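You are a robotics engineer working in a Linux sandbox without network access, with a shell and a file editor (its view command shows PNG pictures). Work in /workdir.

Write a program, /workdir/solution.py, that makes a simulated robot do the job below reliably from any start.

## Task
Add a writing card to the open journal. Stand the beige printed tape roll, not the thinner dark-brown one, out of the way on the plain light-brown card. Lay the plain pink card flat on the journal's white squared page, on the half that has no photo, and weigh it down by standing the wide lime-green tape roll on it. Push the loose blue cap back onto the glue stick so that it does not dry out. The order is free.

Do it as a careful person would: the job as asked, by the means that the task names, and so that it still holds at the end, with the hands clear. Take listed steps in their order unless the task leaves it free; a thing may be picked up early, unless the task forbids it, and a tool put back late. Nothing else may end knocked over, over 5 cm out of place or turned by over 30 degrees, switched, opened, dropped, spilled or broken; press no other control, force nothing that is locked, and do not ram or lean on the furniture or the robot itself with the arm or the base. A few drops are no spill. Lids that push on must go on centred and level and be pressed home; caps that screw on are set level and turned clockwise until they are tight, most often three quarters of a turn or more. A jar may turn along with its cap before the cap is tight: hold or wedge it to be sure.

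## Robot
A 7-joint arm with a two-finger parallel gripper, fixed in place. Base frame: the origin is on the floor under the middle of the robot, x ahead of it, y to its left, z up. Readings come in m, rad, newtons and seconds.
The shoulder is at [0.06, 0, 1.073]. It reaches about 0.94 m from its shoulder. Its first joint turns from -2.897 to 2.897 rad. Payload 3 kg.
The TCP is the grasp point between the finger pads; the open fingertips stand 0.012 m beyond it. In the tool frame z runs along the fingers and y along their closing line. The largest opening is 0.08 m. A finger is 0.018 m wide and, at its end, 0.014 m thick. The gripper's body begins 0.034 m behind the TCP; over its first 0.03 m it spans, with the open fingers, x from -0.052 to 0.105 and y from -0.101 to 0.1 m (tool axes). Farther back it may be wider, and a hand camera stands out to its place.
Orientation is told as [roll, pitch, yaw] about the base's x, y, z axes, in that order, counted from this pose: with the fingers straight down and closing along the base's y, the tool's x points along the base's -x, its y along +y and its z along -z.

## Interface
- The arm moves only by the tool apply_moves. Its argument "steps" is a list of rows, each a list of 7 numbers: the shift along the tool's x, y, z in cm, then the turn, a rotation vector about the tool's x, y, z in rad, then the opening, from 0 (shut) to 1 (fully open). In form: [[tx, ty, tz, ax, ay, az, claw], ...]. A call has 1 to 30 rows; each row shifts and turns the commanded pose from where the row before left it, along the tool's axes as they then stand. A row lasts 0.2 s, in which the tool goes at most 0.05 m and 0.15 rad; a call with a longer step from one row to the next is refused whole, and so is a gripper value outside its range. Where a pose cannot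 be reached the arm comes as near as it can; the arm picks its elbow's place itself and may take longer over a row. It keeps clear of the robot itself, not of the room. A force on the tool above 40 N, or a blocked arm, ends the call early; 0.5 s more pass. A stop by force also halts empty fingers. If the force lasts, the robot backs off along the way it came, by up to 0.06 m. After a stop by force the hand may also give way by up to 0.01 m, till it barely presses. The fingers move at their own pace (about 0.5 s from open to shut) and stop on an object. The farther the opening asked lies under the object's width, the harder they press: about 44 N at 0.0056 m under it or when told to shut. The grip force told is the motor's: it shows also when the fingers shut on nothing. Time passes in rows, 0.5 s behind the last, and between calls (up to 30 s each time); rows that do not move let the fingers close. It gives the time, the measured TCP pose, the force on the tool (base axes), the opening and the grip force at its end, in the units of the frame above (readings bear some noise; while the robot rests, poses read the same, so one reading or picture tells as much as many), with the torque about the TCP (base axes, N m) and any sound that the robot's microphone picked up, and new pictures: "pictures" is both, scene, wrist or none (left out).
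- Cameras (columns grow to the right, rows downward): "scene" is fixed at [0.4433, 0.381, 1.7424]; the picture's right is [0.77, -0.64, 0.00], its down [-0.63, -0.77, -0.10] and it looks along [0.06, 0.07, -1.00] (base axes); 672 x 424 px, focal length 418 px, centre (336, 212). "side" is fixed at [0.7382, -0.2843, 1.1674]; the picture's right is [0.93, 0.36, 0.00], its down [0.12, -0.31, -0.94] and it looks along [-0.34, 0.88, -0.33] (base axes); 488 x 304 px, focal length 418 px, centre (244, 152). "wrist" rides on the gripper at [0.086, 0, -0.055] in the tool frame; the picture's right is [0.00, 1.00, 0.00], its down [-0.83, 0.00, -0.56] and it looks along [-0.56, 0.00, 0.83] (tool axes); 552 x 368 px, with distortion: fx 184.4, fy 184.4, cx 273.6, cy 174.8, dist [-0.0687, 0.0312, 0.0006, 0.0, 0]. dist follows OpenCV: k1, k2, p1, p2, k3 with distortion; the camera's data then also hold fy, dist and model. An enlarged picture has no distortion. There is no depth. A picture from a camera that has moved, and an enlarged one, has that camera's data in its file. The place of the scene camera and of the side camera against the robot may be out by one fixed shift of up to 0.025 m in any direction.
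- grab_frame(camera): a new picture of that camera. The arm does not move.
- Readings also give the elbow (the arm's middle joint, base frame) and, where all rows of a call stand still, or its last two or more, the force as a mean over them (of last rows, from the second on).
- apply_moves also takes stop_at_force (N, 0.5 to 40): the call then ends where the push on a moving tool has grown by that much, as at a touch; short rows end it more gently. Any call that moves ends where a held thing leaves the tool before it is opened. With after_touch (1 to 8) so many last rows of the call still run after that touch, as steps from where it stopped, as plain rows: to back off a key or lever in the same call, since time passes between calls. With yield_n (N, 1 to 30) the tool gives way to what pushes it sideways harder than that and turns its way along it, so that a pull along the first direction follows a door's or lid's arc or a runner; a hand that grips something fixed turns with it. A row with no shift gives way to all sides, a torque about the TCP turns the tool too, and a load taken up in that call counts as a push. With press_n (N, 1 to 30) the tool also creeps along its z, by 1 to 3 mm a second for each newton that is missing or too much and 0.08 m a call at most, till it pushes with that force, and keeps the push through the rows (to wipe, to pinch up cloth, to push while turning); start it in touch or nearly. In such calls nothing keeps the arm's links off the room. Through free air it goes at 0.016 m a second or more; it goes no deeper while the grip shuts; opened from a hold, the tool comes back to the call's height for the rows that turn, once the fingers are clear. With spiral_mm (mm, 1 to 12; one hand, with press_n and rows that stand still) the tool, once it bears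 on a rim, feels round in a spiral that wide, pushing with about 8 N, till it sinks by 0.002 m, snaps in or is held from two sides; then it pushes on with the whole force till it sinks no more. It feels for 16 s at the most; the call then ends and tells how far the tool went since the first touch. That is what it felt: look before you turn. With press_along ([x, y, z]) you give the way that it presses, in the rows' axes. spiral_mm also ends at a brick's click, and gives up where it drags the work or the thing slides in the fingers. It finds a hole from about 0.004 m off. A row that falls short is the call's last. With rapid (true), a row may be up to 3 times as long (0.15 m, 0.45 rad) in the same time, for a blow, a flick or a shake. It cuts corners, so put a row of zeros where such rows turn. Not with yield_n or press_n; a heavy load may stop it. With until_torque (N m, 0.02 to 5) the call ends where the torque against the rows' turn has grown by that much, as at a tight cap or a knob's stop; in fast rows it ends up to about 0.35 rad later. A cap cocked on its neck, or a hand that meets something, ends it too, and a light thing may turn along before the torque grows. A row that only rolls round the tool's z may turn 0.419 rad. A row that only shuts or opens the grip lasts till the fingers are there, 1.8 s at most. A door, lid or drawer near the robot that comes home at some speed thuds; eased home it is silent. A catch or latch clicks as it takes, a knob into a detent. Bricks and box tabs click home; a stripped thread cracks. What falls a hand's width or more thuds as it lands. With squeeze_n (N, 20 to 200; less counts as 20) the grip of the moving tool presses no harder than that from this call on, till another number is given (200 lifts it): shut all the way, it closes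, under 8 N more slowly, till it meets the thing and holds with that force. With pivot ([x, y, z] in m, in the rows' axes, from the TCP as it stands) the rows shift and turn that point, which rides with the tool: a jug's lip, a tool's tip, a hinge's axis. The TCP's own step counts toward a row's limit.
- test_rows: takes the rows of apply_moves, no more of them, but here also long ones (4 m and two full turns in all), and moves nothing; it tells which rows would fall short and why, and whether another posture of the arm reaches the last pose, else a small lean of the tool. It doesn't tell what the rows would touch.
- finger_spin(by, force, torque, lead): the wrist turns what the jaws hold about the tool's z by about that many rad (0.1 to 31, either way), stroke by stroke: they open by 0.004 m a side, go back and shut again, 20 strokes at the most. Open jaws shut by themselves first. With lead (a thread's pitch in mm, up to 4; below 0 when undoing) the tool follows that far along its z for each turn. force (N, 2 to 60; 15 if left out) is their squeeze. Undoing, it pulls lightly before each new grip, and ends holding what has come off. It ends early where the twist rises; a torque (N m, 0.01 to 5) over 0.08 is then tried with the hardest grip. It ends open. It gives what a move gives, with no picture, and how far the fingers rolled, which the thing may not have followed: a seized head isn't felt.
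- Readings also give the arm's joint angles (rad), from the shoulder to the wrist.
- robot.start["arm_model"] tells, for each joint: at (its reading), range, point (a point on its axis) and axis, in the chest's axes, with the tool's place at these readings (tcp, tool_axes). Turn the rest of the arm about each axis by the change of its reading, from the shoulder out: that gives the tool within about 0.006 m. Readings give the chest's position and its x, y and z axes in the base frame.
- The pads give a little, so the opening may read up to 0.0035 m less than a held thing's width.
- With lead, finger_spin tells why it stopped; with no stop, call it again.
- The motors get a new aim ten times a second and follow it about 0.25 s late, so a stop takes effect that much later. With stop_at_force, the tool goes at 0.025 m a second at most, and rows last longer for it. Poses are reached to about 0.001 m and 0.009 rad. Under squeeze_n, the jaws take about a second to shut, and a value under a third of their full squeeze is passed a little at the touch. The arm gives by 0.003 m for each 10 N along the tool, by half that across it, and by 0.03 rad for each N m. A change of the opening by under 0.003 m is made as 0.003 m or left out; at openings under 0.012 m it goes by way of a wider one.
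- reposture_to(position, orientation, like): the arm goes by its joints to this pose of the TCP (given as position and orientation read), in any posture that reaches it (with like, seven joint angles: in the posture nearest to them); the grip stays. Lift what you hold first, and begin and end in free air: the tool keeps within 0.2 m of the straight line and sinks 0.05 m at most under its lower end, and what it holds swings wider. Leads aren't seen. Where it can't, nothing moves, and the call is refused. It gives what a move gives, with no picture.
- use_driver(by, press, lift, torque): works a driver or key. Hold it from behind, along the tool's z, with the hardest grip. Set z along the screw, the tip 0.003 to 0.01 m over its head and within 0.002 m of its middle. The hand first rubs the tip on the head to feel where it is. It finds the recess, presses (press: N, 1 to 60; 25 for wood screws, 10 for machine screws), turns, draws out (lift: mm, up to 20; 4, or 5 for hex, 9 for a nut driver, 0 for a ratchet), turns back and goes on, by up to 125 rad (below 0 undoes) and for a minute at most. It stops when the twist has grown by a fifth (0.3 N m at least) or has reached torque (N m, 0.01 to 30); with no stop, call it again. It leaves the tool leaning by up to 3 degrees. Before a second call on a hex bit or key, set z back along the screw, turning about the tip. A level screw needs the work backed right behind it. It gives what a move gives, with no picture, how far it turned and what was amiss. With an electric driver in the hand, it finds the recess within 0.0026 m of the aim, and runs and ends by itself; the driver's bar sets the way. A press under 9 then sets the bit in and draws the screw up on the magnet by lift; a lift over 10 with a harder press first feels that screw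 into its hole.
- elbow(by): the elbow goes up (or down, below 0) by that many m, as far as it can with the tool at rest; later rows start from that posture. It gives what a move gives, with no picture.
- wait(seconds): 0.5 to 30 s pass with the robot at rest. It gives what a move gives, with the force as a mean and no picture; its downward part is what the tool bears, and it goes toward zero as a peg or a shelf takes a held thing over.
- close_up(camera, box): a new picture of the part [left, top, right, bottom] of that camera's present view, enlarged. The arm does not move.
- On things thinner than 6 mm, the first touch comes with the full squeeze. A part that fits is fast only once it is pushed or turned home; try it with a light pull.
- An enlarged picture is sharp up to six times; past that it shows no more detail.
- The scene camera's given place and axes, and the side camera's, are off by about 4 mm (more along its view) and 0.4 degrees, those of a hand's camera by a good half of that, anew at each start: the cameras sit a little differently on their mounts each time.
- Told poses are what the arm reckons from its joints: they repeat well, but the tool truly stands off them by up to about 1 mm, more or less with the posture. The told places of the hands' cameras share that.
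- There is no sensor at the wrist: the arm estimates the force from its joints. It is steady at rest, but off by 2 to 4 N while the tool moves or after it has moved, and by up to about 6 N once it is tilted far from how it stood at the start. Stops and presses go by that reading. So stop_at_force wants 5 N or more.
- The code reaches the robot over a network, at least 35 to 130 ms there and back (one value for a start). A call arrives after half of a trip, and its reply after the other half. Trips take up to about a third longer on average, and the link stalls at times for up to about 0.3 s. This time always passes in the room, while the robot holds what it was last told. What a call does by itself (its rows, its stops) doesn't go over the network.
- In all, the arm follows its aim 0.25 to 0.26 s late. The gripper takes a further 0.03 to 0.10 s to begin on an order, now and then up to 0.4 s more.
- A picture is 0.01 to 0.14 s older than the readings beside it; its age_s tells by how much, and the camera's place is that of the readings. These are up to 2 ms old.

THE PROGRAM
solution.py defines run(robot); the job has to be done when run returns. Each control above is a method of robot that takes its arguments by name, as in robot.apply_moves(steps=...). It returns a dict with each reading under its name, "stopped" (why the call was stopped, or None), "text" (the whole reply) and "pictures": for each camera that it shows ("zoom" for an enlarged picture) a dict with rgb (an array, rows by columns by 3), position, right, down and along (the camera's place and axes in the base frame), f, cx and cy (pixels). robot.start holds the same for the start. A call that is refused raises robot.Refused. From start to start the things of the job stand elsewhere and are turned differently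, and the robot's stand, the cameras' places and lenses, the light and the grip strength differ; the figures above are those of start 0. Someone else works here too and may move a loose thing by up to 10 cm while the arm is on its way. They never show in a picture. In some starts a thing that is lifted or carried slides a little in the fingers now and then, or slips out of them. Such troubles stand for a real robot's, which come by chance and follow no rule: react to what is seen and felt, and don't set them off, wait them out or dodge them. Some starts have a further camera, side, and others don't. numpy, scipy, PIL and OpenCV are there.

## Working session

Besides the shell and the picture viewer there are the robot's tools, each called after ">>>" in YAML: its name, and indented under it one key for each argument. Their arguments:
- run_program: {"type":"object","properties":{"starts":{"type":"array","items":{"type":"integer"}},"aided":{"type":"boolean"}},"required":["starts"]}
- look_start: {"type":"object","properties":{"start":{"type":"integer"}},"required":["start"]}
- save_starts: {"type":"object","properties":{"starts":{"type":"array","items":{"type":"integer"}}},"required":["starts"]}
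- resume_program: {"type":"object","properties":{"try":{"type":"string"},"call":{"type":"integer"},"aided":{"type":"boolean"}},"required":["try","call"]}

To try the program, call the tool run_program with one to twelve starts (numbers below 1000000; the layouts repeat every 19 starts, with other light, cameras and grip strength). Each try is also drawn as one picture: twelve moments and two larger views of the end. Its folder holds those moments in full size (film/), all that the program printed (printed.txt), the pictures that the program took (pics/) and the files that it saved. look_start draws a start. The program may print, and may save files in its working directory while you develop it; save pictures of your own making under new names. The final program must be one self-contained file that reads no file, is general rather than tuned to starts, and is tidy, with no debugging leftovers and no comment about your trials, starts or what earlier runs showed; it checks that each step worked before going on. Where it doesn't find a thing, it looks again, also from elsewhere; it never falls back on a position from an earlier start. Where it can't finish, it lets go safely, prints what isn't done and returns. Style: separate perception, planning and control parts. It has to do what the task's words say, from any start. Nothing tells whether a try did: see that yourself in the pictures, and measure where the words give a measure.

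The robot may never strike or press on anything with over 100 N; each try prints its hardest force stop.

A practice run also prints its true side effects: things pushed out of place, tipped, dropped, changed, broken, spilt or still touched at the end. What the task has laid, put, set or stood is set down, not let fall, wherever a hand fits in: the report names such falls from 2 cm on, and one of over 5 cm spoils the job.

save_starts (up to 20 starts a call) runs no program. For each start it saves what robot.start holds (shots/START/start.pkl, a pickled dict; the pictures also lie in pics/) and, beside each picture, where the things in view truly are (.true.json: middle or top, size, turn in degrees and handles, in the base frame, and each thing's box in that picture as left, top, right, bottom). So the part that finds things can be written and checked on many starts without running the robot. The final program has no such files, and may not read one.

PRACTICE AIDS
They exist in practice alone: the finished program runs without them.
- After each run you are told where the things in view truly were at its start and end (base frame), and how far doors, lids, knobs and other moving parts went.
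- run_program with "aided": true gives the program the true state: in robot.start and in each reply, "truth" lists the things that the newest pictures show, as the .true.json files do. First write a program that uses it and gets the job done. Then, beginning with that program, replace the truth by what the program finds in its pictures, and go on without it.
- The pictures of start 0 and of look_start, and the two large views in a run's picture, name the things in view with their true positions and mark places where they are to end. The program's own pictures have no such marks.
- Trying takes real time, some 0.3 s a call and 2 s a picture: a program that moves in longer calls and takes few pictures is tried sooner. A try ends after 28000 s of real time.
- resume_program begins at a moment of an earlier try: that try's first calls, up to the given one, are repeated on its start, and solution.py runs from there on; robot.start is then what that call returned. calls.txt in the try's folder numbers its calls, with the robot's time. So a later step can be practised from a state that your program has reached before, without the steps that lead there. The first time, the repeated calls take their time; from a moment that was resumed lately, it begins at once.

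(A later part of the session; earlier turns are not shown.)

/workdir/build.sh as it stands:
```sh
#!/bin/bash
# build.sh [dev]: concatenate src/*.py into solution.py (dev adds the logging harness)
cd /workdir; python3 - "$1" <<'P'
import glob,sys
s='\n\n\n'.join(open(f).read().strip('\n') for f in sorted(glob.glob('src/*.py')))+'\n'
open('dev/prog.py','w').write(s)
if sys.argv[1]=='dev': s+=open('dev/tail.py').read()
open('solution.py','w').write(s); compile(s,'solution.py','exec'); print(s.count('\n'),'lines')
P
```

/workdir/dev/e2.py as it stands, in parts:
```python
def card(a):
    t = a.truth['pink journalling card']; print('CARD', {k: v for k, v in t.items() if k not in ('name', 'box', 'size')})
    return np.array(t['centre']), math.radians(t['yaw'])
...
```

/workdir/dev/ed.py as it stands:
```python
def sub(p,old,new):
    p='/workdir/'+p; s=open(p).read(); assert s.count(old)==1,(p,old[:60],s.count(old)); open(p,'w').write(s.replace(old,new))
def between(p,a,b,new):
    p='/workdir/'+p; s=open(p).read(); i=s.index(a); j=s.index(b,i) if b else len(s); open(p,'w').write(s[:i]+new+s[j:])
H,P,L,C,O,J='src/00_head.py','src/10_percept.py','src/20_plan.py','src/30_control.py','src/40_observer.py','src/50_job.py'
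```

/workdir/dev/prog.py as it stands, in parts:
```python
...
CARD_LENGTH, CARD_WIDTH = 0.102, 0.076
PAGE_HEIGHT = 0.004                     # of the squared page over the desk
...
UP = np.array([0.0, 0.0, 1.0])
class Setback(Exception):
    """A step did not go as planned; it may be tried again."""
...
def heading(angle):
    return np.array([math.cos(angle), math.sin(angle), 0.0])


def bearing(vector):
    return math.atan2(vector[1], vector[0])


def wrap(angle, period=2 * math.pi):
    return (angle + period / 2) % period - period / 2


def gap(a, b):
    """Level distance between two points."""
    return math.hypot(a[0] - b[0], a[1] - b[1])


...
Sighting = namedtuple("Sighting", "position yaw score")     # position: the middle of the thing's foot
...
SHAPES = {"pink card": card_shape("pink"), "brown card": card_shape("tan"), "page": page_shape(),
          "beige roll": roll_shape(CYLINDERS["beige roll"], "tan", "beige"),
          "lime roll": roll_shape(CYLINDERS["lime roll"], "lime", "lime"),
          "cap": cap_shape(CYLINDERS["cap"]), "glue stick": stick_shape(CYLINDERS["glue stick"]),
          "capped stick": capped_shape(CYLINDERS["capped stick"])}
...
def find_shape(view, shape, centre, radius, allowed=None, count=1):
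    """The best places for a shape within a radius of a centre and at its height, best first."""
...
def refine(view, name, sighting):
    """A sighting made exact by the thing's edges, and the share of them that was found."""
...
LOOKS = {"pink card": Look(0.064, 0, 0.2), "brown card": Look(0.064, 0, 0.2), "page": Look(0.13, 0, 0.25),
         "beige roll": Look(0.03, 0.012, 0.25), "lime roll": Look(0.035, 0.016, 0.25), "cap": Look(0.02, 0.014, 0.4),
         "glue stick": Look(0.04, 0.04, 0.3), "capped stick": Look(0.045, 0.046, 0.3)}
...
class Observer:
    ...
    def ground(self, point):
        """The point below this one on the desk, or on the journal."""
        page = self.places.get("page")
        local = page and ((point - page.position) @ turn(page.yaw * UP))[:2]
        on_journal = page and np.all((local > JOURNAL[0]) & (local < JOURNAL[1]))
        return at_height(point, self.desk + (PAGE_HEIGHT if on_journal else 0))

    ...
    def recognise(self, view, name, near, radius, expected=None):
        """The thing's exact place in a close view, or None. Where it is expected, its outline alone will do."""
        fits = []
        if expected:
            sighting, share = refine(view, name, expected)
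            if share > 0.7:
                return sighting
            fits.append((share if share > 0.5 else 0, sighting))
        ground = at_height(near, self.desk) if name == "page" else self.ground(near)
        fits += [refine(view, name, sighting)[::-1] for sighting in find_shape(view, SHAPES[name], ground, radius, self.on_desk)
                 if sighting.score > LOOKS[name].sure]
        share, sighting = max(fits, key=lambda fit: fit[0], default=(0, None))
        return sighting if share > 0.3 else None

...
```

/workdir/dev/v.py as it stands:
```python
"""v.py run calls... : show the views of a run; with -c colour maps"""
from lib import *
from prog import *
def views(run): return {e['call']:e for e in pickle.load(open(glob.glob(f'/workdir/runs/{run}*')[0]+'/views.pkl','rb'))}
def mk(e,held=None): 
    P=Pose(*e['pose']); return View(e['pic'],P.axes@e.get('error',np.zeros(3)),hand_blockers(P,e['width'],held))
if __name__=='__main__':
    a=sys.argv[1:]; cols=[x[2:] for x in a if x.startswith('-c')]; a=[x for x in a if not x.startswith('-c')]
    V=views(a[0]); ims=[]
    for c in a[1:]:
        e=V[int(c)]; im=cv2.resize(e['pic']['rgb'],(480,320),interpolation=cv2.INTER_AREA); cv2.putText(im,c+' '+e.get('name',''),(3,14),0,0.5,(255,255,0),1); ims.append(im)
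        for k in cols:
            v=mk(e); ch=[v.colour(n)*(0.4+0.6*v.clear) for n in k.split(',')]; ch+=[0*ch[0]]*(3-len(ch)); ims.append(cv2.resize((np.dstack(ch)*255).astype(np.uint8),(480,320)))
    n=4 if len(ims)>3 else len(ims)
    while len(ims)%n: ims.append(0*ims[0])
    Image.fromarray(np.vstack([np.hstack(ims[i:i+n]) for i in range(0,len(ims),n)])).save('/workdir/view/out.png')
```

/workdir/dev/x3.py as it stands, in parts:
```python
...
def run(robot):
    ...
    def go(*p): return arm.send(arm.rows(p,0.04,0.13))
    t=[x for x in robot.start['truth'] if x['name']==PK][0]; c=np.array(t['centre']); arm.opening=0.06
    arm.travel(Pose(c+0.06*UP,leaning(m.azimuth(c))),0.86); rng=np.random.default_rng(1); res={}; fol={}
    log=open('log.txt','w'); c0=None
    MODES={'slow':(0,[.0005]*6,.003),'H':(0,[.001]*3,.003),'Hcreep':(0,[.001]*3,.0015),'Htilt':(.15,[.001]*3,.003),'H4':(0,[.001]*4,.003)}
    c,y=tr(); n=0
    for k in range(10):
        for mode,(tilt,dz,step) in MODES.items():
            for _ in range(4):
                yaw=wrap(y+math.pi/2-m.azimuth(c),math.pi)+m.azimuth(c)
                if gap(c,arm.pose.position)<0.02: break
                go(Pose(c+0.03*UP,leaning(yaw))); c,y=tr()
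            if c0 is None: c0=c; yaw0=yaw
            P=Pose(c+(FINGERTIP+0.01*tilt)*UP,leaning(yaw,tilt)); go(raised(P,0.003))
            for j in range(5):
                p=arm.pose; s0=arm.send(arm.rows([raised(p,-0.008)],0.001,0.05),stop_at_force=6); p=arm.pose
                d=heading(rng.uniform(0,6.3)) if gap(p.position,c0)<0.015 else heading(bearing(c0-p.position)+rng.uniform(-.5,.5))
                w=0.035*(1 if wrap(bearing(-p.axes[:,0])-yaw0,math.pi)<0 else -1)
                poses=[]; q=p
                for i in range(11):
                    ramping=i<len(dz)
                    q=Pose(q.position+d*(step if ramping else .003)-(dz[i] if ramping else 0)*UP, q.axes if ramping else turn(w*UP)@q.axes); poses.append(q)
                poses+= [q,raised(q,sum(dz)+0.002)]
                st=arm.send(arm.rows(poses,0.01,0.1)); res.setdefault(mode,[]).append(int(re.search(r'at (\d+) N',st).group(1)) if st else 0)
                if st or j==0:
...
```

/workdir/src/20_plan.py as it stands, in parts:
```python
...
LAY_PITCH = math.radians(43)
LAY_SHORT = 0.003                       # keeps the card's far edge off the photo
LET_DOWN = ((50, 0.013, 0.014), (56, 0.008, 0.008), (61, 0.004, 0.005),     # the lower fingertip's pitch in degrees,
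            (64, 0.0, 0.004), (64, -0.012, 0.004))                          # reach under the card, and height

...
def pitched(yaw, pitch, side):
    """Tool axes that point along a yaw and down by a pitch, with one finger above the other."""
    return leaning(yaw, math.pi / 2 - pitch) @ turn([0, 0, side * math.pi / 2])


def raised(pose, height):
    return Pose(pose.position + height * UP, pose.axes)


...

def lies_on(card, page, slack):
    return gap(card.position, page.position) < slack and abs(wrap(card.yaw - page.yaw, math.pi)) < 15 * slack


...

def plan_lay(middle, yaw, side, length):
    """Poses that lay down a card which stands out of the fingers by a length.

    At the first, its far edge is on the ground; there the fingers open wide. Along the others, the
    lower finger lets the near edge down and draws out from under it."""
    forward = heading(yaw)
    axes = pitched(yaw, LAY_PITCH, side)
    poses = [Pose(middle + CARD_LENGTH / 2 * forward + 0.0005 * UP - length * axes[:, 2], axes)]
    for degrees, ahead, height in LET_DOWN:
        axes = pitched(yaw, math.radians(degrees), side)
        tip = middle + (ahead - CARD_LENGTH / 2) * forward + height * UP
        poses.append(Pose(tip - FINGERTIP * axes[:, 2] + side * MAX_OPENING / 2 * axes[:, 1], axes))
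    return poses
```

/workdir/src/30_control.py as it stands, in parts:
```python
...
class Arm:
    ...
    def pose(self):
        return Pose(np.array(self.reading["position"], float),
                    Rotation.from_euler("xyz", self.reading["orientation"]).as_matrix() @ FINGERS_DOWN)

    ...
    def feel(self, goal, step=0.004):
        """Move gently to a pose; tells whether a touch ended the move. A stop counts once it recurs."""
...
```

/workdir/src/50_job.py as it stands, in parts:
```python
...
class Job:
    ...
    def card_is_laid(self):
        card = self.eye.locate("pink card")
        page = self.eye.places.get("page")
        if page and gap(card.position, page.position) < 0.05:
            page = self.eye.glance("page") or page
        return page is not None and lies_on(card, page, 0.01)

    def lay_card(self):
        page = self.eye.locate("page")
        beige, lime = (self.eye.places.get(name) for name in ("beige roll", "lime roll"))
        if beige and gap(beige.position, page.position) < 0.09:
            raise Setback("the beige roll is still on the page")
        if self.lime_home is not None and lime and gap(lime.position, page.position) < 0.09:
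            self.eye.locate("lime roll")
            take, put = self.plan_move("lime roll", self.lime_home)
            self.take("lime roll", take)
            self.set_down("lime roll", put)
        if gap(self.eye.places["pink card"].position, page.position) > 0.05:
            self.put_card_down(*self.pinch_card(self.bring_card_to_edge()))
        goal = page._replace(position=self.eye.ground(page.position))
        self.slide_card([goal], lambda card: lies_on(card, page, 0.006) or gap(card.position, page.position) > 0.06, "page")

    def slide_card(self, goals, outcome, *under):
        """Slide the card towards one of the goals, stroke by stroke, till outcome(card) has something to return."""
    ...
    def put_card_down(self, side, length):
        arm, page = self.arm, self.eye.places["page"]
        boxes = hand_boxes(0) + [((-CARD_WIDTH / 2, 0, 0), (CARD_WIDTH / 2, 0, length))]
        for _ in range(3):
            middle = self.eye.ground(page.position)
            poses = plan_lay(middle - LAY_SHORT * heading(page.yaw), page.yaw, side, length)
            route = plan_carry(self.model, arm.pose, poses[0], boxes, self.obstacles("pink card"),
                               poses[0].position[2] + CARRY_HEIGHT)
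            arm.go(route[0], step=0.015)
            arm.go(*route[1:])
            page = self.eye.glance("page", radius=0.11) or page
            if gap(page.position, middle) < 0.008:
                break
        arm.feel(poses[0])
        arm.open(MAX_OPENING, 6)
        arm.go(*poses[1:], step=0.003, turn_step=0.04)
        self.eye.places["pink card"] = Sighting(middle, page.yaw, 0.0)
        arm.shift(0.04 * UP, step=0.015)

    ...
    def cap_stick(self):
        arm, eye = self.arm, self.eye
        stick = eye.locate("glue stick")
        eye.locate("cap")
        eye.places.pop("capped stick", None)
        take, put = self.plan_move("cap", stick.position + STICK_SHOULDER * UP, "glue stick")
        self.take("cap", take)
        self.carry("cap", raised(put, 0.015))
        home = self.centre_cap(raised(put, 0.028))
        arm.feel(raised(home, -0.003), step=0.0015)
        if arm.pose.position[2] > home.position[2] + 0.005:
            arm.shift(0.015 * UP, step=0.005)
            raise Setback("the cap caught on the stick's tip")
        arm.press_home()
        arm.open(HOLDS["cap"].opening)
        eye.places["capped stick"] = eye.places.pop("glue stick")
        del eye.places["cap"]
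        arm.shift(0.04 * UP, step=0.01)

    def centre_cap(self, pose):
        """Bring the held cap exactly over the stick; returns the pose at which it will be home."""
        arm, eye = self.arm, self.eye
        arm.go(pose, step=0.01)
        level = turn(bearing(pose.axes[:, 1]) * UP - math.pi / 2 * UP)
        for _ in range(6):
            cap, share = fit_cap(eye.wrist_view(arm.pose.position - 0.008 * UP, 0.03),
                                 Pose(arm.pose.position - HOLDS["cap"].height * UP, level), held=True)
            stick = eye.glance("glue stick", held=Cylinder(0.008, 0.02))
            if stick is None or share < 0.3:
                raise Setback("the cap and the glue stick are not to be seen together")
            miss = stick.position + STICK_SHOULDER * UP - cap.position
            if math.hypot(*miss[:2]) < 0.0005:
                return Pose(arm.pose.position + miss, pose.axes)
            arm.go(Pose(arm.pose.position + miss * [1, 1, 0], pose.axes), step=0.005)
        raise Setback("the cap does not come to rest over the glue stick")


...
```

```bash
cd /workdir && sed -n '/^centre_cap/,+32p' runs/022_start107/log.txt | cut -c1-170 | head -36; echo; grep -n -B14 "cap has moved" runs/022_start100/log.txt | cut -c1-170
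```

```text
centre_cap
   TRUE glue cap [0.532, 0.358, 0.858] -5.0 0
  #163 apply 1  t 215.8 [0.5312, 0.3593, 0.864] F [-0.5, -0.6, -1.2] w 0.0262 
  held cap [ 1.1194 -0.3567 -0.7996] tilt 0.3 share 0.83 ('err', array([0.3733, 1.7451, 0.2001]), 0)
  #165 SEE glue stick [0.5305 0.3587 0.7504] -141.7 score 0.71 err [0.5 1.7]
   TRUE glue cap [0.529, 0.357, 0.857] -5.0 0
  #166 apply 1  t 216.8 [0.5284, 0.3584, 0.8635] F [-0.6, 0.0, 0.0] w 0.0262 
  held cap [ 1.7732 -0.6472 -0.8143] tilt 0.1 share 0.85 ('err', array([ 1.2177,  0.9708, -0.3143]), 0)
  #168 SEE glue stick [0.5305 0.3584 0.7504] -141.7 score 0.71 err [0.5 1.4]
  #169 apply 1  t 217.7 [0.5297, 0.3582, 0.8635] F [-0.1, 1.3, -1.4] w 0.0262 
  held cap [ 1.6554 -0.4166 -0.7718] tilt -0.2 share 0.85 ('err', array([ 1.2232,  1.8364, -0.272 ]), 0)
  #171 SEE glue stick [0.5305 0.3585 0.7504] -141.7 score 0.71 err [0.5 1.5]
  #172 apply 1  t 218.7 [0.5283, 0.3574, 0.8636] F [1.2, -0.4, 0.5] w 0.0262 
  held cap [ 1.7124 -0.588  -0.9249] tilt -0.3 share 0.84 ('err', array([ 0.9689,  1.9318, -0.325 ]), 0)
  #174 SEE glue stick [0.5305 0.3583 0.7504] -141.7 score 0.71 err [0.5 1.3]
  #175 apply 1  t 219.7 [0.5296, 0.3574, 0.8638] F [-0.1, 1.4, 1.9] w 0.0262 
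  held cap [ 1.193  -0.6988 -0.8409] tilt 0.2 share 0.87 ('err', array([ 1.0177,  1.6012, -0.041 ]), 0)
  #177 SEE glue stick [0.5304 0.3583 0.7504] -141.7 score 0.71 err [0.4 1.3]
  #178 apply 1  t 220.7 [0.5283, 0.3588, 0.8639] F [0.0, -0.8, -0.7] w 0.0262 
  held cap [ 1.5052 -0.4156 -0.8436] tilt 0.4 share 0.81 ('err', array([0.8344, 1.446 , 0.056 ]), 1)
  #180 SEE glue stick [0.5305 0.3584 0.7504] -141.7 score 0.71 err [0.5 1.4]
  #181 apply 1  t 221.6 [0.5288, 0.3574, 0.8637] F [-0.6, 0.4, -0.6] w 0.0262 
PRINT Setback: the cap does not come to rest over the glue stick
recover
set_down cap
carry cap
   TRUE glue cap [0.529, 0.356, 0.874] -5.0 0
  #182 apply 2  t 222.6 [0.5286, 0.3573, 0.8804] F [-1.1, 0.7, -0.4] w 0.0262 
   TRUE glue cap [0.612, 0.489, 0.874] 0.0 0
  #183 apply 5  t 224.1 [0.6113, 0.4905, 0.8802] F [-0.7, 0.5, 0.5] w 0.0262 
  #184 apply 1  t 224.9 [0.6099, 0.4908, 0.8812] F [-0.5, 0.4, 1.7] w 0.0262 
   TRUE glue cap [0.611, 0.489, 0.766] 0.0 0
  #185 apply 27 {'stop_at_force': 6} t 230.8 [0.6104, 0.4904, 0.7726] F [1.4, -0.1, -0.7] w 0.0262 
centre_cap
   TRUE glue cap [0.53, 0.357, 0.856] -5.0 1
  #205 apply 1  t 254.7 [0.5298, 0.3585, 0.8634] F [-0.7, 0.5, 0.1] w 0.0262 

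204-  #146 SEE pink card [0.4207 0.6986 0.7545] 91.8 score 1.00 err [-0.3  1.6]
205-cap_stick
206-locate glue stick
207-  #147 apply 15  t 195.7 [0.6331, 0.2802, 0.9001] F [-1.2, 1.9, -0.6] w 0.08 
208-  #148 SEE glue stick [0.6323 0.2793 0.7505] -154.3 score 0.62 err [0.3 1.3]
209-locate cap
210-  #149 apply 7  t 197.8 [0.6114, 0.4906, 0.899] F [-0.1, 1.4, 0.4] w 0.08 
211-  #150 SEE cap [0.617  0.4983 0.7505] -138.8 score 0.75 err [7.  8.3]
212-plan_move cap glue stick
213-  -> [array([ 0.75,  0.73,  0.77,  0.  ,  0.  , -0.  ]), array([ 0.64,  0.45,  0.84,  0.  ,  0.  , -0.  ])]
214-take cap
215-  #151 apply 1  t 198.7 [0.6162, 0.4989, 0.8984] F [-0.4, 0.5, 0.6] w 0.0549 
216-  #152 apply 3  t 199.8 [0.6183, 0.4986, 0.8146] F [-0.4, 1.1, 1.3] w 0.0549 
217-  #153 SEE cap [0.6093 0.4908 0.7505] -139.4 score 0.82 err [-0.7  0.8]
218:PRINT Setback: the cap has moved
```

```bash
cd /workdir/dev && cat o.py | head -40; python3 o.py 022_start100:150 022_start100:153
```

```text
"""o.py run:call[:name]... : overlay of the outline fit on the fitted image"""
import prog
from v import *
_f=prog.fit_outline; OUT=[]
def f(view,outline,*a,**k):
    n,sh=_f(view,outline,*a,**k); P=outline(n); px=view.project(np.vstack([p.points for p in P]))
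    c=(px.min(0)+px.max(0))/2; r=np.ptp(px,axis=0).max()*0.62; K=400/(2*r); M=np.float32([[K,0,200-K*c[0]],[0,K,200-K*c[1]]])
    g=cv2.warpAffine(P[0].image,M,(400,400)); g=np.dstack([cv2.normalize(g,None,0,255,cv2.NORM_MINMAX).astype(np.uint8)]*3)
    for im in (cv2.warpAffine(view.rgb,M,(400,400)),g):
        im=im.copy()
        for p in P:
            e,_,w=find_edges(view,p,a[1][-1])
            for q,m,ww in zip(e,view.project(p.points),w):
                cv2.circle(im,tuple(np.rint((m-c)*K+200).astype(int)),1,(255,0,0),-1)
                if ww>0.3: cv2.circle(im,tuple(np.rint((q-c)*K+200).astype(int)),1,(0,255,0),-1)
        cv2.putText(im,'%.2f'%sh,(3,14),0,0.5,(255,255,0),1); OUT.append(im)
    return n,sh
prog.fit_outline=f
for a in sys.argv[1:]:
    run,c,*nm=a.split(':'); e=views(run)[int(c)]; v=mk(e); name=nm[0] if nm else e['name']
    if name=='held':
        P=Pose(*e['pose']); print(fit_cap(v,Pose(P.position-0.02*UP,turn((bearing(P.axes[:,1])-math.pi/2)*UP)),True)[1]); continue
    z=e['near'][2] if e['near'][2]>0.74 else 0.75
    s=find_shape(v,SHAPES[name],at_height(e['near'],z),e['radius'])[0]; refine(v,name,s)
while len(OUT)%4: OUT.append(0*OUT[0])
Image.fromarray(np.vstack([np.hstack(OUT[i:i+4]) for i in range(0,len(OUT),4)])).save('/workdir/view/out.png')
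```

View /workdir/view/out.png

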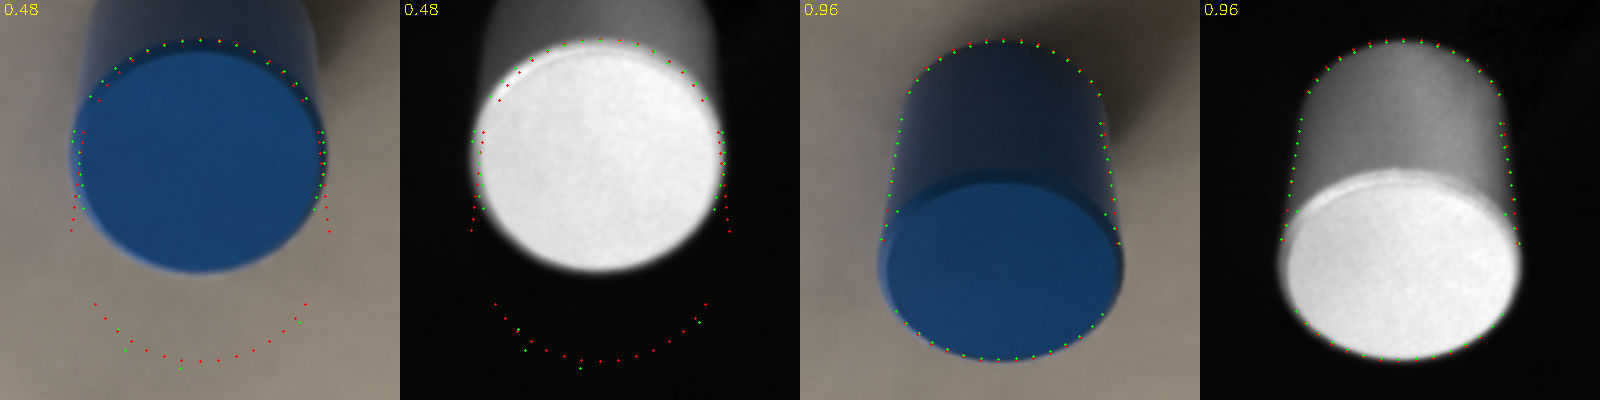

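```bash
cd /workdir && PYTHONPATH=dev python3 - <<'E'
from ed import *
sub(O,'''        fits += [refine(view, name, sighting)[::-1] for sighting in find_shape(view, SHAPES[name], ground, radius, self.on_desk)
                 if sighting.score > LOOKS[name].sure]
''','''        for rough in find_shape(view, SHAPES[name], ground, radius, self.on_desk):
            away = heading(bearing(rough.position - view.origin))
            for shift in (0.0, -0.005, 0.005):
                if rough.score > LOOKS[name].sure and all(share < 0.7 for share, _ in fits):
                    fits.append(refine(view, name, rough._replace(position=rough.position + shift * away))[::-1])
''')
sub(L,'''LAY_SHORT = 0.003                       # keeps the card's far edge off the photo
''','''LAY_SHORT = 0.003                       # keeps the card's far edge off the photo
LAY_CREEP = 0.003                       # the far edge slides this far forward while the near one comes down
''')
sub(L,"middle + CARD_LENGTH / 2 * forward + 0.0005 * UP","middle + (CARD_LENGTH / 2 - LAY_CREEP) * forward + 0.0005 * UP")
sub(L,'''def lies_on(card, page, slack):
    return gap(card.position, page.position) < slack and abs(wrap(card.yaw - page.yaw, math.pi)) < 15 * slack
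''','''def card_place(page):
    """Where the card belongs on the free half of a page."""
    return page._replace(position=page.position - LAY_SHORT * heading(page.yaw) + PAGE_HEIGHT * UP)


def lies_at(card, place, slack):
    return gap(card.position, place.position) < slack and abs(wrap(card.yaw - place.yaw, math.pi)) < 15 * slack
''')
sub(L,"def plan_lay(middle, yaw, side, length):","def plan_lay(place, side, length):")
sub(L,"    forward = heading(yaw)\n    axes = pitched(yaw, LAY_PITCH, side)","    middle, yaw, forward = place.position, place.yaw, heading(place.yaw)\n    axes = pitched(yaw, LAY_PITCH, side)")
sub(J,"lies_on(card, page, 0.01)","lies_at(card, card_place(page), 0.01)")
sub(J,'''        goal = page._replace(position=self.eye.ground(page.position))
        self.slide_card([goal], lambda card: lies_on(card, page, 0.006) or gap(card.position, page.position) > 0.06, "page")
''','''        goal = card_place(self.eye.places["page"])
        self.slide_card([goal], lambda card: lies_at(card, goal, 0.006) or gap(card.position, goal.position) > 0.06,
                        "page")
''')
sub(J,'''            middle = self.eye.ground(page.position)
            poses = plan_lay(middle - LAY_SHORT * heading(page.yaw), page.yaw, side, length)
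''','''            place = card_place(page)
            poses = plan_lay(place, side, length)
''')
sub(J,"if gap(page.position, middle) < 0.008:","if lies_at(card_place(page), place, 0.008):")
sub(J,'Sighting(middle, page.yaw, 0.0)','place')
sub(J,'''        home = self.centre_cap(raised(put, 0.028))
        arm.feel(raised(home, -0.003), step=0.0015)
        if arm.pose.position[2] > home.position[2] + 0.005:
            arm.shift(0.015 * UP, step=0.005)
            raise Setback("the cap caught on the stick's tip")
''','''        for _ in range(4):
            home = self.centre_cap(raised(put, 0.028))
            arm.feel(raised(home, -0.003), step=0.0015)
            if arm.pose.position[2] < home.position[2] + 0.005:
                break
            arm.shift(0.015 * UP, step=0.005)
        else:
            raise Setback("the cap catches on the stick's tip")
''')
sub(J,"math.hypot(*miss[:2]) < 0.0005","math.hypot(*miss[:2]) < 0.0012")
E
./build.sh dev
```

```text
1606 lines
```

>>> run_program:
  starts: [200,201,204,205,206,207,208,202]
  aided: true

```text
start 200: the program ran to its end; ended at 279 s after 195 calls; force stops 0; side effects: none; picture: runs/026_start200/film.png
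truly, at the start (base frame, m): vintage label tape roll middle [0.48, 0.678, 0.767], turned -7.0 degrees; kraft journalling card middle [0.286, 0.458, 0.75], turned 129.0 degrees; pink journalling card middle [0.415, 0.345, 0.75], turned -33.0 degrees; squared page lower half top [0.471, 0.699, 0.754], turned 2.0 degrees; wide lime tape roll middle [0.209, 0.731, 0.766], turned 157.0 degrees; glue stick middle [0.579, 0.323, 0.79], turned -175.0 degrees; black journal pen middle [0.106, 0.547, 0.755], turned 2.0 degrees; pen cap middle [0.16, 0.549, 0.756], turned 2.0 degrees; meadow sticker photo middle [0.077, 0.616, 0.751], turned 0.0 degrees; beach sticker photo middle [-0.007, 0.616, 0.751], turned 0.0 degrees; sticker liner board middle [0.035, 0.68, 0.751], turned 0.0 degrees; floral washi strip middle [0.08, 0.692, 0.751], turned 1.0 degrees
truly, at the end (base frame, m): vintage label tape roll middle [0.286, 0.458, 0.763], turned -1.0 degrees; kraft journalling card middle [0.286, 0.458, 0.75], turned 129.0 degrees; pink journalling card middle [0.468, 0.7, 0.755], turned 0.0 degrees; squared page lower half top [0.471, 0.699, 0.754], turned 2.0 degrees; wide lime tape roll middle [0.468, 0.697, 0.771], turned 138.0 degrees; glue stick middle [0.578, 0.322, 0.79], turned -175.0 degrees; glue cap middle [0.578, 0.322, 0.829], turned -8.0 degrees; bead page marker middle [0.538, 0.643, 0.755], turned to 0.4 degrees (shut -100.0, open 100.0); bead page marker middle [0.521, 0.642, 0.755], turned to 0.4 degrees (shut -100.0, open 100.0); small kraft tape roll middle [0.723, 0.66, 0.756], turned -78.0 degrees; double-sided tape roll middle [0.838, 0.588, 0.754], turned -93.0 degrees; playground photo middle [0.808, 0.661, 0.751], its own corners [[0.78, 0.599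, 0.751], [0.856, 0.613, 0.751], [0.835, 0.723, 0.751], [0.76, 0.709, 0.751]], 100% lying open; black tape roll middle [0.717, 0.719, 0.756], turned -125.0 degrees; botanical book page middle [0.828, 0.658, 0.75], its own corners [[0.79, 0.57, 0.75], [0.908, 0.605, 0.75], [0.866, 0.747, 0.75], [0.748, 0.712, 0.75]], 100% lying open
truly, parts that move: bead page marker turns from -100 (shut) to 100 (open) degrees: 0.4 at the start, 0.4 to 0.4 on the way, 0.4 at the end; bead page marker turns from -100 (shut) to 100 (open) degrees: 0.4 at the start, 0.4 to 0.4 on the way, 0.4 at the end; squared page turns from 0 (shut) to 180 (open) degrees: 180 at the start, 180 to 180 on the way, 180 at the end; journal front cover turns from 0 (shut) to 180 (open) degrees: 180 at the start, 180 to 180 on the way, 180 at the end; checked page turns from 0 (shut) to 180 (open) degrees: -0 at the start, -0 to -0 on the way, -0 at the end; tea-stained page turns from 0 (shut) to 180 (open) degrees: -0 at the start, -0 to -0 on the way, -0 at the end; blue page turns from 0 (shut) to 180 (open) degrees: -0 at the start, -0 to -0 on the way, -0 at the end; wallet flap turns from 179 (shut) to 0 (open) degrees: -0 at the start, -0 to -0 on the way, -0 at the end
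All done.
card [0.2 2.7] -2 lime [-2.4 -0.1] beige [-0.6 -0.6] | #45 it slipped out of the fingers; #123 there is no free way to slide the pink card;

start 201: the program ran to its end; ended at 242 s after 175 calls; force stops 0; side effects: none; picture: runs/026_start201/film.png
truly, at the start (base frame, m): vintage label tape roll middle [0.44, 0.679, 0.767], turned 4.0 degrees; kraft journalling card middle [0.243, 0.448, 0.75], turned -141.0 degrees; pink journalling card middle [0.354, 0.379, 0.75], turned -8.0 degrees; squared page lower half top [0.421, 0.699, 0.754], turned 2.0 degrees; wide lime tape roll middle [0.159, 0.731, 0.766], turned 157.0 degrees; glue stick middle [0.725, 0.286, 0.79], turned -111.0 degrees; glue cap middle [0.61, 0.49, 0.764], turned 0.0 degrees; pen cap middle [0.11, 0.549, 0.756], turned 2.0 degrees
truly, at the end (base frame, m): vintage label tape roll middle [0.243, 0.448, 0.763], turned 11.0 degrees; kraft journalling card middle [0.243, 0.448, 0.75], turned -141.0 degrees; pink journalling card middle [0.419, 0.7, 0.755], turned 0.0 degrees; squared page lower half top [0.421, 0.699, 0.754], turned 2.0 degrees; wide lime tape roll middle [0.419, 0.699, 0.771], turned 137.0 degrees; glue stick middle [0.725, 0.285, 0.79], turned -111.0 degrees; glue cap middle [0.725, 0.285, 0.829], turned -19.0 degrees; double-sided tape roll middle [0.788, 0.588, 0.754], turned -93.0 degrees; small kraft tape roll middle [0.673, 0.66, 0.756], turned -78.0 degrees; botanical book page middle [0.778, 0.658, 0.75], its own corners [[0.74, 0.57, 0.75], [0.858, 0.605, 0.75], [0.816, 0.747, 0.75], [0.698, 0.712, 0.75]], 100% lying open; playground photo middle [0.758, 0.661, 0.751], its own corners [[0.73, 0.599, 0.751], [0.806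, 0.613, 0.751], [0.785, 0.723, 0.751], [0.71, 0.709, 0.751]], 100% lying open; poem page middle [0.856, 0.685, 0.751], its own corners [[0.745, 0.633, 0.751], [0.885, 0.566, 0.75], [0.965, 0.737, 0.763], [0.828, 0.805, 0.75]], 100% lying open
truly, parts that move: squared page turns from 0 (shut) to 180 (open) degrees: 180 at the start, 180 to 180 on the way, 180 at the end; journal front cover turns from 0 (shut) to 180 (open) degrees: 180 at the start, 180 to 180 on the way, 180 at the end; checked page turns from 0 (shut) to 180 (open) degrees: -0 at the start, -0 to -0 on the way, -0 at the end; tea-stained page turns from 0 (shut) to 180 (open) degrees: -0 at the start, -0 to -0 on the way, -0 at the end; blue page turns from 0 (shut) to 180 (open) degrees: -0 at the start, -0 to -0 on the way, -0 at the end; wallet flap turns from 179 (shut) to 0 (open) degrees: -0 at the start, -0 to -0 on the way, -0 at the end; bead page marker turns from -100 (shut) to 100 (open) degrees: 0.4 at the start, 0.4 to 0.4 on the way, 0.4 at the end; bead page marker turns from -100 (shut) to 100 (open) degrees: 0.4 at the start, 0.4 to 0.4 on the way, 0.4 at the end
All done.
card [0.6 1.8] -2 lime [-0.4  0.3] beige [-0.8 -0. ] |

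start 204: the program ran to its end; ended at 251 s after 194 calls; force stops 0; side effects: none; picture: runs/026_start204/film.png
truly, at the start (base frame, m): vintage label tape roll middle [0.65, -0.347, 0.767], turned 35.0 degrees; kraft journalling card middle [0.45, -0.229, 0.75], turned -52.0 degrees; pink journalling card middle [0.307, -0.284, 0.75], turned 82.0 degrees; squared page lower half top [0.649, -0.371, 0.754], turned -88.0 degrees; wide lime tape roll middle [0.681, -0.109, 0.766], turned 67.0 degrees; glue stick middle [0.244, -0.561, 0.79], turned 52.0 degrees; pen cap middle [0.499, -0.06, 0.756], turned -88.0 degrees; black journal pen middle [0.497, -0.006, 0.755], turned -88.0 degrees; meadow sticker photo middle [0.566, 0.023, 0.751], turned -90.0 degrees; floral washi strip middle [0.642, 0.02, 0.751], turned -89.0 degrees; beach sticker photo middle [0.566, 0.107, 0.751], turned -90.0 degrees; sticker liner board middle [0.63, 0.065, 0.751], turned -90.0 degrees; star washi strip middle [0.678, 0.02, 0.751], turned -91.0 degrees; vintage washi strip middle [0.642, 0.11, 0.751], turned -88.0 degrees; bead page marker middle [0.592, -0.421, 0.755], turned to 0.4 degrees (shut -100.0, open 100.0)
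truly, at the end (base frame, m): vintage label tape roll middle [0.451, -0.23, 0.763], turned 34.0 degrees; kraft journalling card middle [0.451, -0.229, 0.75], turned -52.0 degrees; pink journalling card middle [0.65, -0.37, 0.755], turned 90.0 degrees; squared page lower half top [0.649, -0.371, 0.754], turned -88.0 degrees; wide lime tape roll middle [0.648, -0.371, 0.771], turned 45.0 degrees; glue stick middle [0.243, -0.559, 0.79], turned 51.0 degrees; glue cap middle [0.243, -0.559, 0.829], turned -90.0 degrees; double-sided tape roll middle [0.538, -0.738, 0.754], turned 177.0 degrees; bead page marker middle [0.593, -0.438, 0.755], turned to 0.4 degrees (shut -100.0, open 100.0); small kraft tape roll middle [0.61, -0.623, 0.756], turned -168.0 degrees; bead page marker middle [0.592, -0.421, 0.755], turned to 0.4 degrees (shut -100.0, open 100.0); playground photo middle [0.611, -0.708, 0.751], its own corners [[0.549, -0.681, 0.751], [0.563, -0.756, 0.751], [0.673, -0.735, 0.751], [0.659, -0.66, 0.751]], 100% lying open; botanical book page middle [0.608, -0.728, 0.75], its own corners [[0.52, -0.69, 0.75], [0.555, -0.808, 0.75], [0.697, -0.766, 0.75], [0.662, -0.648, 0.75]], 100% lying open
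truly, parts that move: bead page marker turns from -100 (shut) to 100 (open) degrees: 0.4 at the start, 0.4 to 0.4 on the way, 0.4 at the end; bead page marker turns from -100 (shut) to 100 (open) degrees: 0.4 at the start, 0.4 to 0.4 on the way, 0.4 at the end; bead page marker turns from -100 (shut) to 100 (open) degrees: 0.4 at the start, 0.4 to 0.4 on the way, 0.4 at the end; squared page turns from 0 (shut) to 180 (open) degrees: 180 at the start, 180 to 180 on the way, 180 at the end; journal front cover turns from 0 (shut) to 180 (open) degrees: 180 at the start, 180 to 180 on the way, 180 at the end; checked page turns from 0 (shut) to 180 (open) degrees: -0 at the start, -0 to -0 on the way, -0 at the end; tea-stained page turns from 0 (shut) to 180 (open) degrees: -0 at the start, -0 to -0 on the way, -0 at the end; blue page turns from 0 (shut) to 180 (open) degrees: -0 at the start, -0 to -0 on the way, -0 at the end
All done.
card [0.7 0.5] -2 lime [-1.5 -1.3] beige [-0.2 -1.5] | #147 it slipped out of the fingers;

start 205: the program ran to its end; ended at 251 s after 183 calls; force stops 0; side effects: none; picture: runs/026_start205/film.png
truly, at the start (base frame, m): vintage label tape roll middle [0.347, 0.706, 0.767], turned 72.0 degrees; kraft journalling card middle [0.216, 0.392, 0.75], turned 165.0 degrees; pink journalling card middle [0.338, 0.32, 0.75], turned 124.0 degrees; squared page lower half top [0.371, 0.699, 0.754], turned 2.0 degrees; wide lime tape roll middle [0.109, 0.731, 0.766], turned 157.0 degrees; glue stick middle [0.508, 0.406, 0.79], turned -173.0 degrees; glue cap middle [0.56, 0.49, 0.764], turned 0.0 degrees
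truly, at the end (base frame, m): vintage label tape roll middle [0.216, 0.392, 0.763], turned 72.0 degrees; kraft journalling card middle [0.216, 0.392, 0.75], turned 165.0 degrees; pink journalling card middle [0.37, 0.7, 0.755], turned -180.0 degrees; squared page lower half top [0.371, 0.699, 0.754], turned 2.0 degrees; wide lime tape roll middle [0.369, 0.701, 0.771], turned 136.0 degrees; glue stick middle [0.509, 0.406, 0.79], turned -173.0 degrees; glue cap middle [0.509, 0.406, 0.829], turned -174.0 degrees; bead page marker middle [0.437, 0.643, 0.755], turned to 0.4 degrees (shut -100.0, open 100.0); bead page marker middle [0.421, 0.642, 0.755], turned to 0.4 degrees (shut -100.0, open 100.0); small kraft tape roll middle [0.623, 0.66, 0.756], turned -78.0 degrees; double-sided tape roll middle [0.738, 0.588, 0.754], turned -93.0 degrees; playground photo middle [0.708, 0.661, 0.751], its own corners [[0.68, 0.599, 0.751], [0.756, 0.613, 0.751], [0.735, 0.723, 0.751], [0.66, 0.709, 0.751]], 100% lying open; black tape roll middle [0.617, 0.719, 0.756], turned -125.0 degrees; botanical book page middle [0.728, 0.658, 0.75], its own corners [[0.69, 0.57, 0.75], [0.808, 0.605, 0.75], [0.766, 0.747, 0.75], [0.648, 0.712, 0.75]], 100% lying open; checked page middle [0.468, 0.758, 0.757], turned to -0.0 degrees (shut 0.0, open 180.0); tea-stained page middle [0.47, 0.758, 0.756], turned to -0.0 degrees (shut 0.0, open 180.0)
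truly, parts that move: bead page marker turns from -100 (shut) to 100 (open) degrees: 0.4 at the start, 0.4 to 0.4 on the way, 0.4 at the end; bead page marker turns from -100 (shut) to 100 (open) degrees: 0.4 at the start, 0.4 to 0.4 on the way, 0.4 at the end; squared page turns from 0 (shut) to 180 (open) degrees: 180 at the start, 180 to 180 on the way, 180 at the end; journal front cover turns from 0 (shut) to 180 (open) degrees: 180 at the start, 180 to 180 on the way, 180 at the end; checked page turns from 0 (shut) to 180 (open) degrees: -0 at the start, -0 to -0 on the way, -0 at the end; tea-stained page turns from 0 (shut) to 180 (open) degrees: -0 at the start, -0 to -0 on the way, -0 at the end; blue page turns from 0 (shut) to 180 (open) degrees: -0 at the start, -0 to -0 on the way, -0 at the end; wallet flap turns from 179 (shut) to 0 (open) degrees: -0 at the start, -0 to -0 on the way, -0 at the end
All done.
card [0.9 0.8] -2 lime [0.8 0.8] beige [0.4 0.2] |

start 206: the program ran to its end; ended at 246 s after 178 calls; force stops 0; side effects: none; picture: runs/026_start206/film.png
truly, at the start (base frame, m): vintage label tape roll middle [0.427, 0.702, 0.767], turned -28.0 degrees; kraft journalling card middle [0.247, 0.372, 0.75], turned 46.0 degrees; pink journalling card middle [0.36, 0.333, 0.75], turned -172.0 degrees; squared page lower half top [0.421, 0.699, 0.754], turned 2.0 degrees; wide lime tape roll middle [0.159, 0.731, 0.766], turned 157.0 degrees; glue stick middle [0.708, 0.338, 0.79], turned -61.0 degrees; black journal pen middle [0.056, 0.547, 0.755], turned 2.0 degrees; pen cap middle [0.11, 0.549, 0.756], turned 2.0 degrees; meadow sticker photo middle [0.027, 0.616, 0.751], turned 0.0 degrees; beach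 sticker photo middle [-0.057, 0.616, 0.751], turned 0.0 degrees; floral washi strip middle [0.03, 0.692, 0.751], turned 1.0 degrees; sticker liner board middle [-0.015, 0.68, 0.751], turned 0.0 degrees; star washi strip middle [0.03, 0.728, 0.751], turned -1.0 degrees; vintage washi strip middle [-0.06, 0.692, 0.751], turned 2.0 degrees; navy washi strip middle [-0.06, 0.728, 0.751], turned 0.0 degrees; word sticker middle [0.04, 0.774, 0.751], turned 0.0 degrees
truly, at the end (base frame, m): vintage label tape roll middle [0.245, 0.372, 0.763], turned -26.0 degrees; kraft journalling card middle [0.247, 0.372, 0.75], turned 46.0 degrees; pink journalling card middle [0.42, 0.7, 0.755], turned -180.0 degrees; squared page lower half top [0.421, 0.699, 0.754], turned 2.0 degrees; wide lime tape roll middle [0.419, 0.699, 0.771], turned 138.0 degrees; glue stick middle [0.709, 0.338, 0.79], turned -61.0 degrees; glue cap middle [0.709, 0.338, 0.829], turned -16.0 degrees; double-sided tape roll middle [0.788, 0.588, 0.754], turned -93.0 degrees; small kraft tape roll middle [0.673, 0.66, 0.756], turned -78.0 degrees; playground photo middle [0.758, 0.661, 0.751], its own corners [[0.73, 0.599, 0.751], [0.806, 0.613, 0.751], [0.785, 0.723, 0.751], [0.71, 0.709, 0.751]], 100% lying open; botanical book page middle [0.778, 0.658, 0.75], its own corners [[0.74, 0.57, 0.75], [0.858, 0.605, 0.75], [0.816, 0.747, 0.75], [0.698, 0.712, 0.75]], 100% lying open; bead page marker middle [0.487, 0.643, 0.755], turned to 0.4 degrees (shut -100.0, open 100.0); navy tape roll middle [0.744, 0.715, 0.757], turned 16.0 degrees; poem page middle [0.856, 0.685, 0.751], its own corners [[0.745, 0.633, 0.751], [0.885, 0.566, 0.75], [0.965, 0.737, 0.763], [0.828, 0.805, 0.75]], 100% lying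 open; black tape roll middle [0.667, 0.719, 0.756], turned -125.0 degrees; bead page marker middle [0.471, 0.642, 0.755], turned to 0.4 degrees (shut -100.0, open 100.0)
truly, parts that move: squared page turns from 0 (shut) to 180 (open) degrees: 180 at the start, 180 to 180 on the way, 180 at the end; journal front cover turns from 0 (shut) to 180 (open) degrees: 180 at the start, 180 to 180 on the way, 180 at the end; checked page turns from 0 (shut) to 180 (open) degrees: -0 at the start, -0 to -0 on the way, -0 at the end; tea-stained page turns from 0 (shut) to 180 (open) degrees: -0 at the start, -0 to -0 on the way, -0 at the end; blue page turns from 0 (shut) to 180 (open) degrees: -0 at the start, -0 to -0 on the way, -0 at the end; wallet flap turns from 179 (shut) to 0 (open) degrees: -0 at the start, -0 to -0 on the way, -0 at the end; bead page marker turns from -100 (shut) to 100 (open) degrees: 0.4 at the start, 0.4 to 0.4 on the way, 0.4 at the end; bead page marker turns from -100 (shut) to 100 (open) degrees: 0.4 at the start, 0.4 to 0.4 on the way, 0.4 at the end
All done.
card [0.6 0.6] -2 lime [-0.3  0.8] beige [0.6 1.5] |

start 207: the program ran to its end; ended at 259 s after 190 calls; force stops 0; side effects: none; picture: runs/026_start207/film.png
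truly, at the start (base frame, m): vintage label tape roll middle [0.64, -0.478, 0.767], turned -143.0 degrees; kraft journalling card middle [0.35, -0.303, 0.75], turned 45.0 degrees; pink journalling card middle [0.262, -0.461, 0.75], turned -179.0 degrees; squared page lower half top [0.649, -0.471, 0.754], turned -88.0 degrees; wide lime tape roll middle [0.681, -0.209, 0.766], turned 67.0 degrees; glue stick middle [0.254, -0.764, 0.79], turned -97.0 degrees
truly, at the end (base frame, m): vintage label tape roll middle [0.35, -0.303, 0.763], turned -150.0 degrees; kraft journalling card middle [0.35, -0.303, 0.75], turned 45.0 degrees; pink journalling card middle [0.65, -0.469, 0.755], turned -90.0 degrees; squared page lower half top [0.649, -0.471, 0.754], turned -88.0 degrees; wide lime tape roll middle [0.65, -0.468, 0.771], turned 48.0 degrees; glue stick middle [0.254, -0.765, 0.79], turned -97.0 degrees; glue cap middle [0.254, -0.765, 0.829], turned -105.0 degrees; double-sided tape roll middle [0.538, -0.838, 0.754], turned 177.0 degrees; small kraft tape roll middle [0.61, -0.723, 0.756], turned -168.0 degrees; playground photo middle [0.611, -0.808, 0.751], its own corners [[0.549, -0.78, 0.751], [0.563, -0.856, 0.751], [0.673, -0.835, 0.751], [0.659, -0.76, 0.751]], 100% lying open; botanical book page middle [0.608, -0.828, 0.75], its own corners [[0.52, -0.79, 0.75], [0.555, -0.908, 0.75], [0.697, -0.866, 0.75], [0.662, -0.748, 0.75]], 100% lying open; navy tape roll middle [0.665, -0.794, 0.757], turned -74.0 degrees; black tape roll middle [0.669, -0.717, 0.756], turned 145.0 degrees; poem page middle [0.635, -0.906, 0.751], its own corners [[0.583, -0.795, 0.751], [0.516, -0.935, 0.75], [0.687, -1.015, 0.763], [0.755, -0.878, 0.75]], 100% lying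 open
truly, parts that move: squared page turns from 0 (shut) to 180 (open) degrees: 180 at the start, 180 to 180 on the way, 180 at the end; journal front cover turns from 0 (shut) to 180 (open) degrees: 180 at the start, 180 to 180 on the way, 180 at the end; checked page turns from 0 (shut) to 180 (open) degrees: -0 at the start, -0 to -0 on the way, -0 at the end; tea-stained page turns from 0 (shut) to 180 (open) degrees: -0 at the start, -0 to -0 on the way, -0 at the end; blue page turns from 0 (shut) to 180 (open) degrees: -0 at the start, -0 to -0 on the way, -0 at the end; bead page marker turns from -100 (shut) to 100 (open) degrees: 0.4 at the start, 0.4 to 0.4 on the way, 0.4 at the end; bead page marker turns from -100 (shut) to 100 (open) degrees: 0.4 at the start, 0.4 to 0.4 on the way, 0.4 at the end; wallet flap turns from 179 (shut) to 0 (open) degrees: -0 at the start, -0 to -0 on the way, -0 at the end
All done.
card [0.6 1.7] -2 lime [-0.2  0.1] beige [-0.2  0.6] |

start 208: the program ran to its end; ended at 262 s after 186 calls; force stops 0; side effects: none; picture: runs/026_start208/film.png
truly, at the start (base frame, m): vintage label tape roll middle [0.398, 0.695, 0.767], turned -103.0 degrees; kraft journalling card middle [0.282, 0.497, 0.75], turned -90.0 degrees; pink journalling card middle [0.407, 0.449, 0.75], turned 159.0 degrees; squared page lower half top [0.421, 0.699, 0.754], turned 2.0 degrees; wide lime tape roll middle [0.159, 0.731, 0.766], turned 157.0 degrees; glue stick middle [0.758, 0.347, 0.79], turned 161.0 degrees
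truly, at the end (base frame, m): vintage label tape roll middle [0.282, 0.496, 0.763], turned -101.0 degrees; kraft journalling card middle [0.282, 0.497, 0.75], turned -90.0 degrees; pink journalling card middle [0.421, 0.7, 0.755], turned -180.0 degrees; squared page lower half top [0.421, 0.699, 0.754], turned 2.0 degrees; wide lime tape roll middle [0.422, 0.7, 0.771], turned 137.0 degrees; glue stick middle [0.759, 0.347, 0.79], turned 160.0 degrees; glue cap middle [0.759, 0.347, 0.829], turned -16.0 degrees; double-sided tape roll middle [0.788, 0.588, 0.754], turned -93.0 degrees; botanical book page middle [0.778, 0.658, 0.75], its own corners [[0.74, 0.57, 0.75], [0.858, 0.605, 0.75], [0.816, 0.747, 0.75], [0.698, 0.712, 0.75]], 100% lying open; playground photo middle [0.758, 0.661, 0.751], its own corners [[0.73, 0.599, 0.751], [0.806, 0.613, 0.751], [0.785, 0.723, 0.751], [0.71, 0.709, 0.751]], 100% lying open; small kraft tape roll middle [0.673, 0.66, 0.756], turned -78.0 degrees; poem page middle [0.856, 0.685, 0.751], its own corners [[0.745, 0.633, 0.751], [0.885, 0.566, 0.75], [0.965, 0.737, 0.763], [0.828, 0.805, 0.75]], 100% lying open; navy tape roll middle [0.744, 0.715, 0.757], turned 16.0 degrees; black tape roll middle [0.667, 0.719, 0.756], turned -125.0 degrees; charcoal tape roll middle [0.792, 0.732, 0.761], turned 63.0 degrees; peach paper sheet middle [0.807, 0.734, 0.75], its own corners [[0.759, 0.635, 0.75], [0.892, 0.664, 0.75], [0.856, 0.833, 0.75], [0.722, 0.805, 0.75]], 100% lying open
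truly, parts that move: bead page marker turns from -100 (shut) to 100 (open) degrees: 0.4 at the start, 0.4 to 0.4 on the way, 0.4 at the end; bead page marker turns from -100 (shut) to 100 (open) degrees: 0.4 at the start, 0.4 to 0.4 on the way, 0.4 at the end; squared page turns from 0 (shut) to 180 (open) degrees: 180 at the start, 180 to 180 on the way, 180 at the end; journal front cover turns from 0 (shut) to 180 (open) degrees: 180 at the start, 180 to 180 on the way, 180 at the end; checked page turns from 0 (shut) to 180 (open) degrees: -0 at the start, -0 to -0 on the way, -0 at the end; tea-stained page turns from 0 (shut) to 180 (open) degrees: -0 at the start, -0 to -0 on the way, -0 at the end; blue page turns from 0 (shut) to 180 (open) degrees: -0 at the start, -0 to -0 on the way, -0 at the end; wallet flap turns from 179 (shut) to 0 (open) degrees: -0 at the start, -0 to -0 on the way, -0 at the end
All done.
card [0.  0.5] -2 lime [ 0.5 -1. ] beige [-1.1  0.5] |

start 202: the program ran to its end; ended at 276 s after 201 calls; force stops 0; side effects: none; picture: runs/026_start202/film.png
truly, at the start (base frame, m): vintage label tape roll middle [0.4, 0.698, 0.767], turned -172.0 degrees; kraft journalling card middle [0.258, 0.447, 0.75], turned -95.0 degrees; pink journalling card middle [0.352, 0.417, 0.75], turned 179.0 degrees; squared page lower half top [0.421, 0.699, 0.754], turned 2.0 degrees; wide lime tape roll middle [0.159, 0.731, 0.766], turned 157.0 degrees; glue stick middle [0.53, 0.357, 0.79], turned 154.0 degrees
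truly, at the end (base frame, m): vintage label tape roll middle [0.258, 0.447, 0.763], turned -113.0 degrees; kraft journalling card middle [0.258, 0.447, 0.75], turned -95.0 degrees; pink journalling card middle [0.421, 0.7, 0.755], turned -180.0 degrees; squared page lower half top [0.421, 0.699, 0.754], turned 2.0 degrees; wide lime tape roll middle [0.422, 0.7, 0.771], turned 57.0 degrees; glue stick middle [0.53, 0.357, 0.79], turned 154.0 degrees; glue cap middle [0.53, 0.357, 0.829], turned -5.0 degrees; bead page marker middle [0.487, 0.643, 0.755], turned to 0.4 degrees (shut -100.0, open 100.0); bead page marker middle [0.471, 0.642, 0.755], turned to 0.4 degrees (shut -100.0, open 100.0); small kraft tape roll middle [0.673, 0.66, 0.756], turned -78.0 degrees; double-sided tape roll middle [0.788, 0.588, 0.754], turned -93.0 degrees; playground photo middle [0.758, 0.661, 0.751], its own corners [[0.73, 0.599, 0.751], [0.806, 0.613, 0.751], [0.785, 0.723, 0.751], [0.71, 0.709, 0.751]], 100% lying open; black tape roll middle [0.667, 0.719, 0.756], turned -125.0 degrees; botanical book page middle [0.778, 0.658, 0.75], its own corners [[0.74, 0.57, 0.75], [0.858, 0.605, 0.75], [0.816, 0.747, 0.75], [0.698, 0.712, 0.75]], 100% lying open; checked page middle [0.518, 0.758, 0.757], turned to -0.0 degrees (shut 0.0, open 180.0); tea-stained page middle [0.52, 0.758, 0.756], turned to -0.0 degrees (shut 0.0, open 180.0)
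truly, parts that move: bead page marker turns from -100 (shut) to 100 (open) degrees: 0.4 at the start, 0.4 to 0.4 on the way, 0.4 at the end; bead page marker turns from -100 (shut) to 100 (open) degrees: 0.4 at the start, 0.4 to 0.4 on the way, 0.4 at the end; squared page turns from 0 (shut) to 180 (open) degrees: 180 at the start, 180 to 180 on the way, 180 at the end; journal front cover turns from 0 (shut) to 180 (open) degrees: 180 at the start, 180 to 180 on the way, 180 at the end; checked page turns from 0 (shut) to 180 (open) degrees: -0 at the start, -0 to -0 on the way, -0 at the end; tea-stained page turns from 0 (shut) to 180 (open) degrees: -0 at the start, -0 to -0 on the way, -0 at the end; blue page turns from 0 (shut) to 180 (open) degrees: -0 at the start, -0 to -0 on the way, -0 at the end; wallet flap turns from 179 (shut) to 0 (open) degrees: -0 at the start, -0 to -0 on the way, -0 at the end
All done.
card [-0.4  0.5] -2 lime [ 1.  -0.8] beige [-0.5  0.3] | #131 the lime roll has moved;
```

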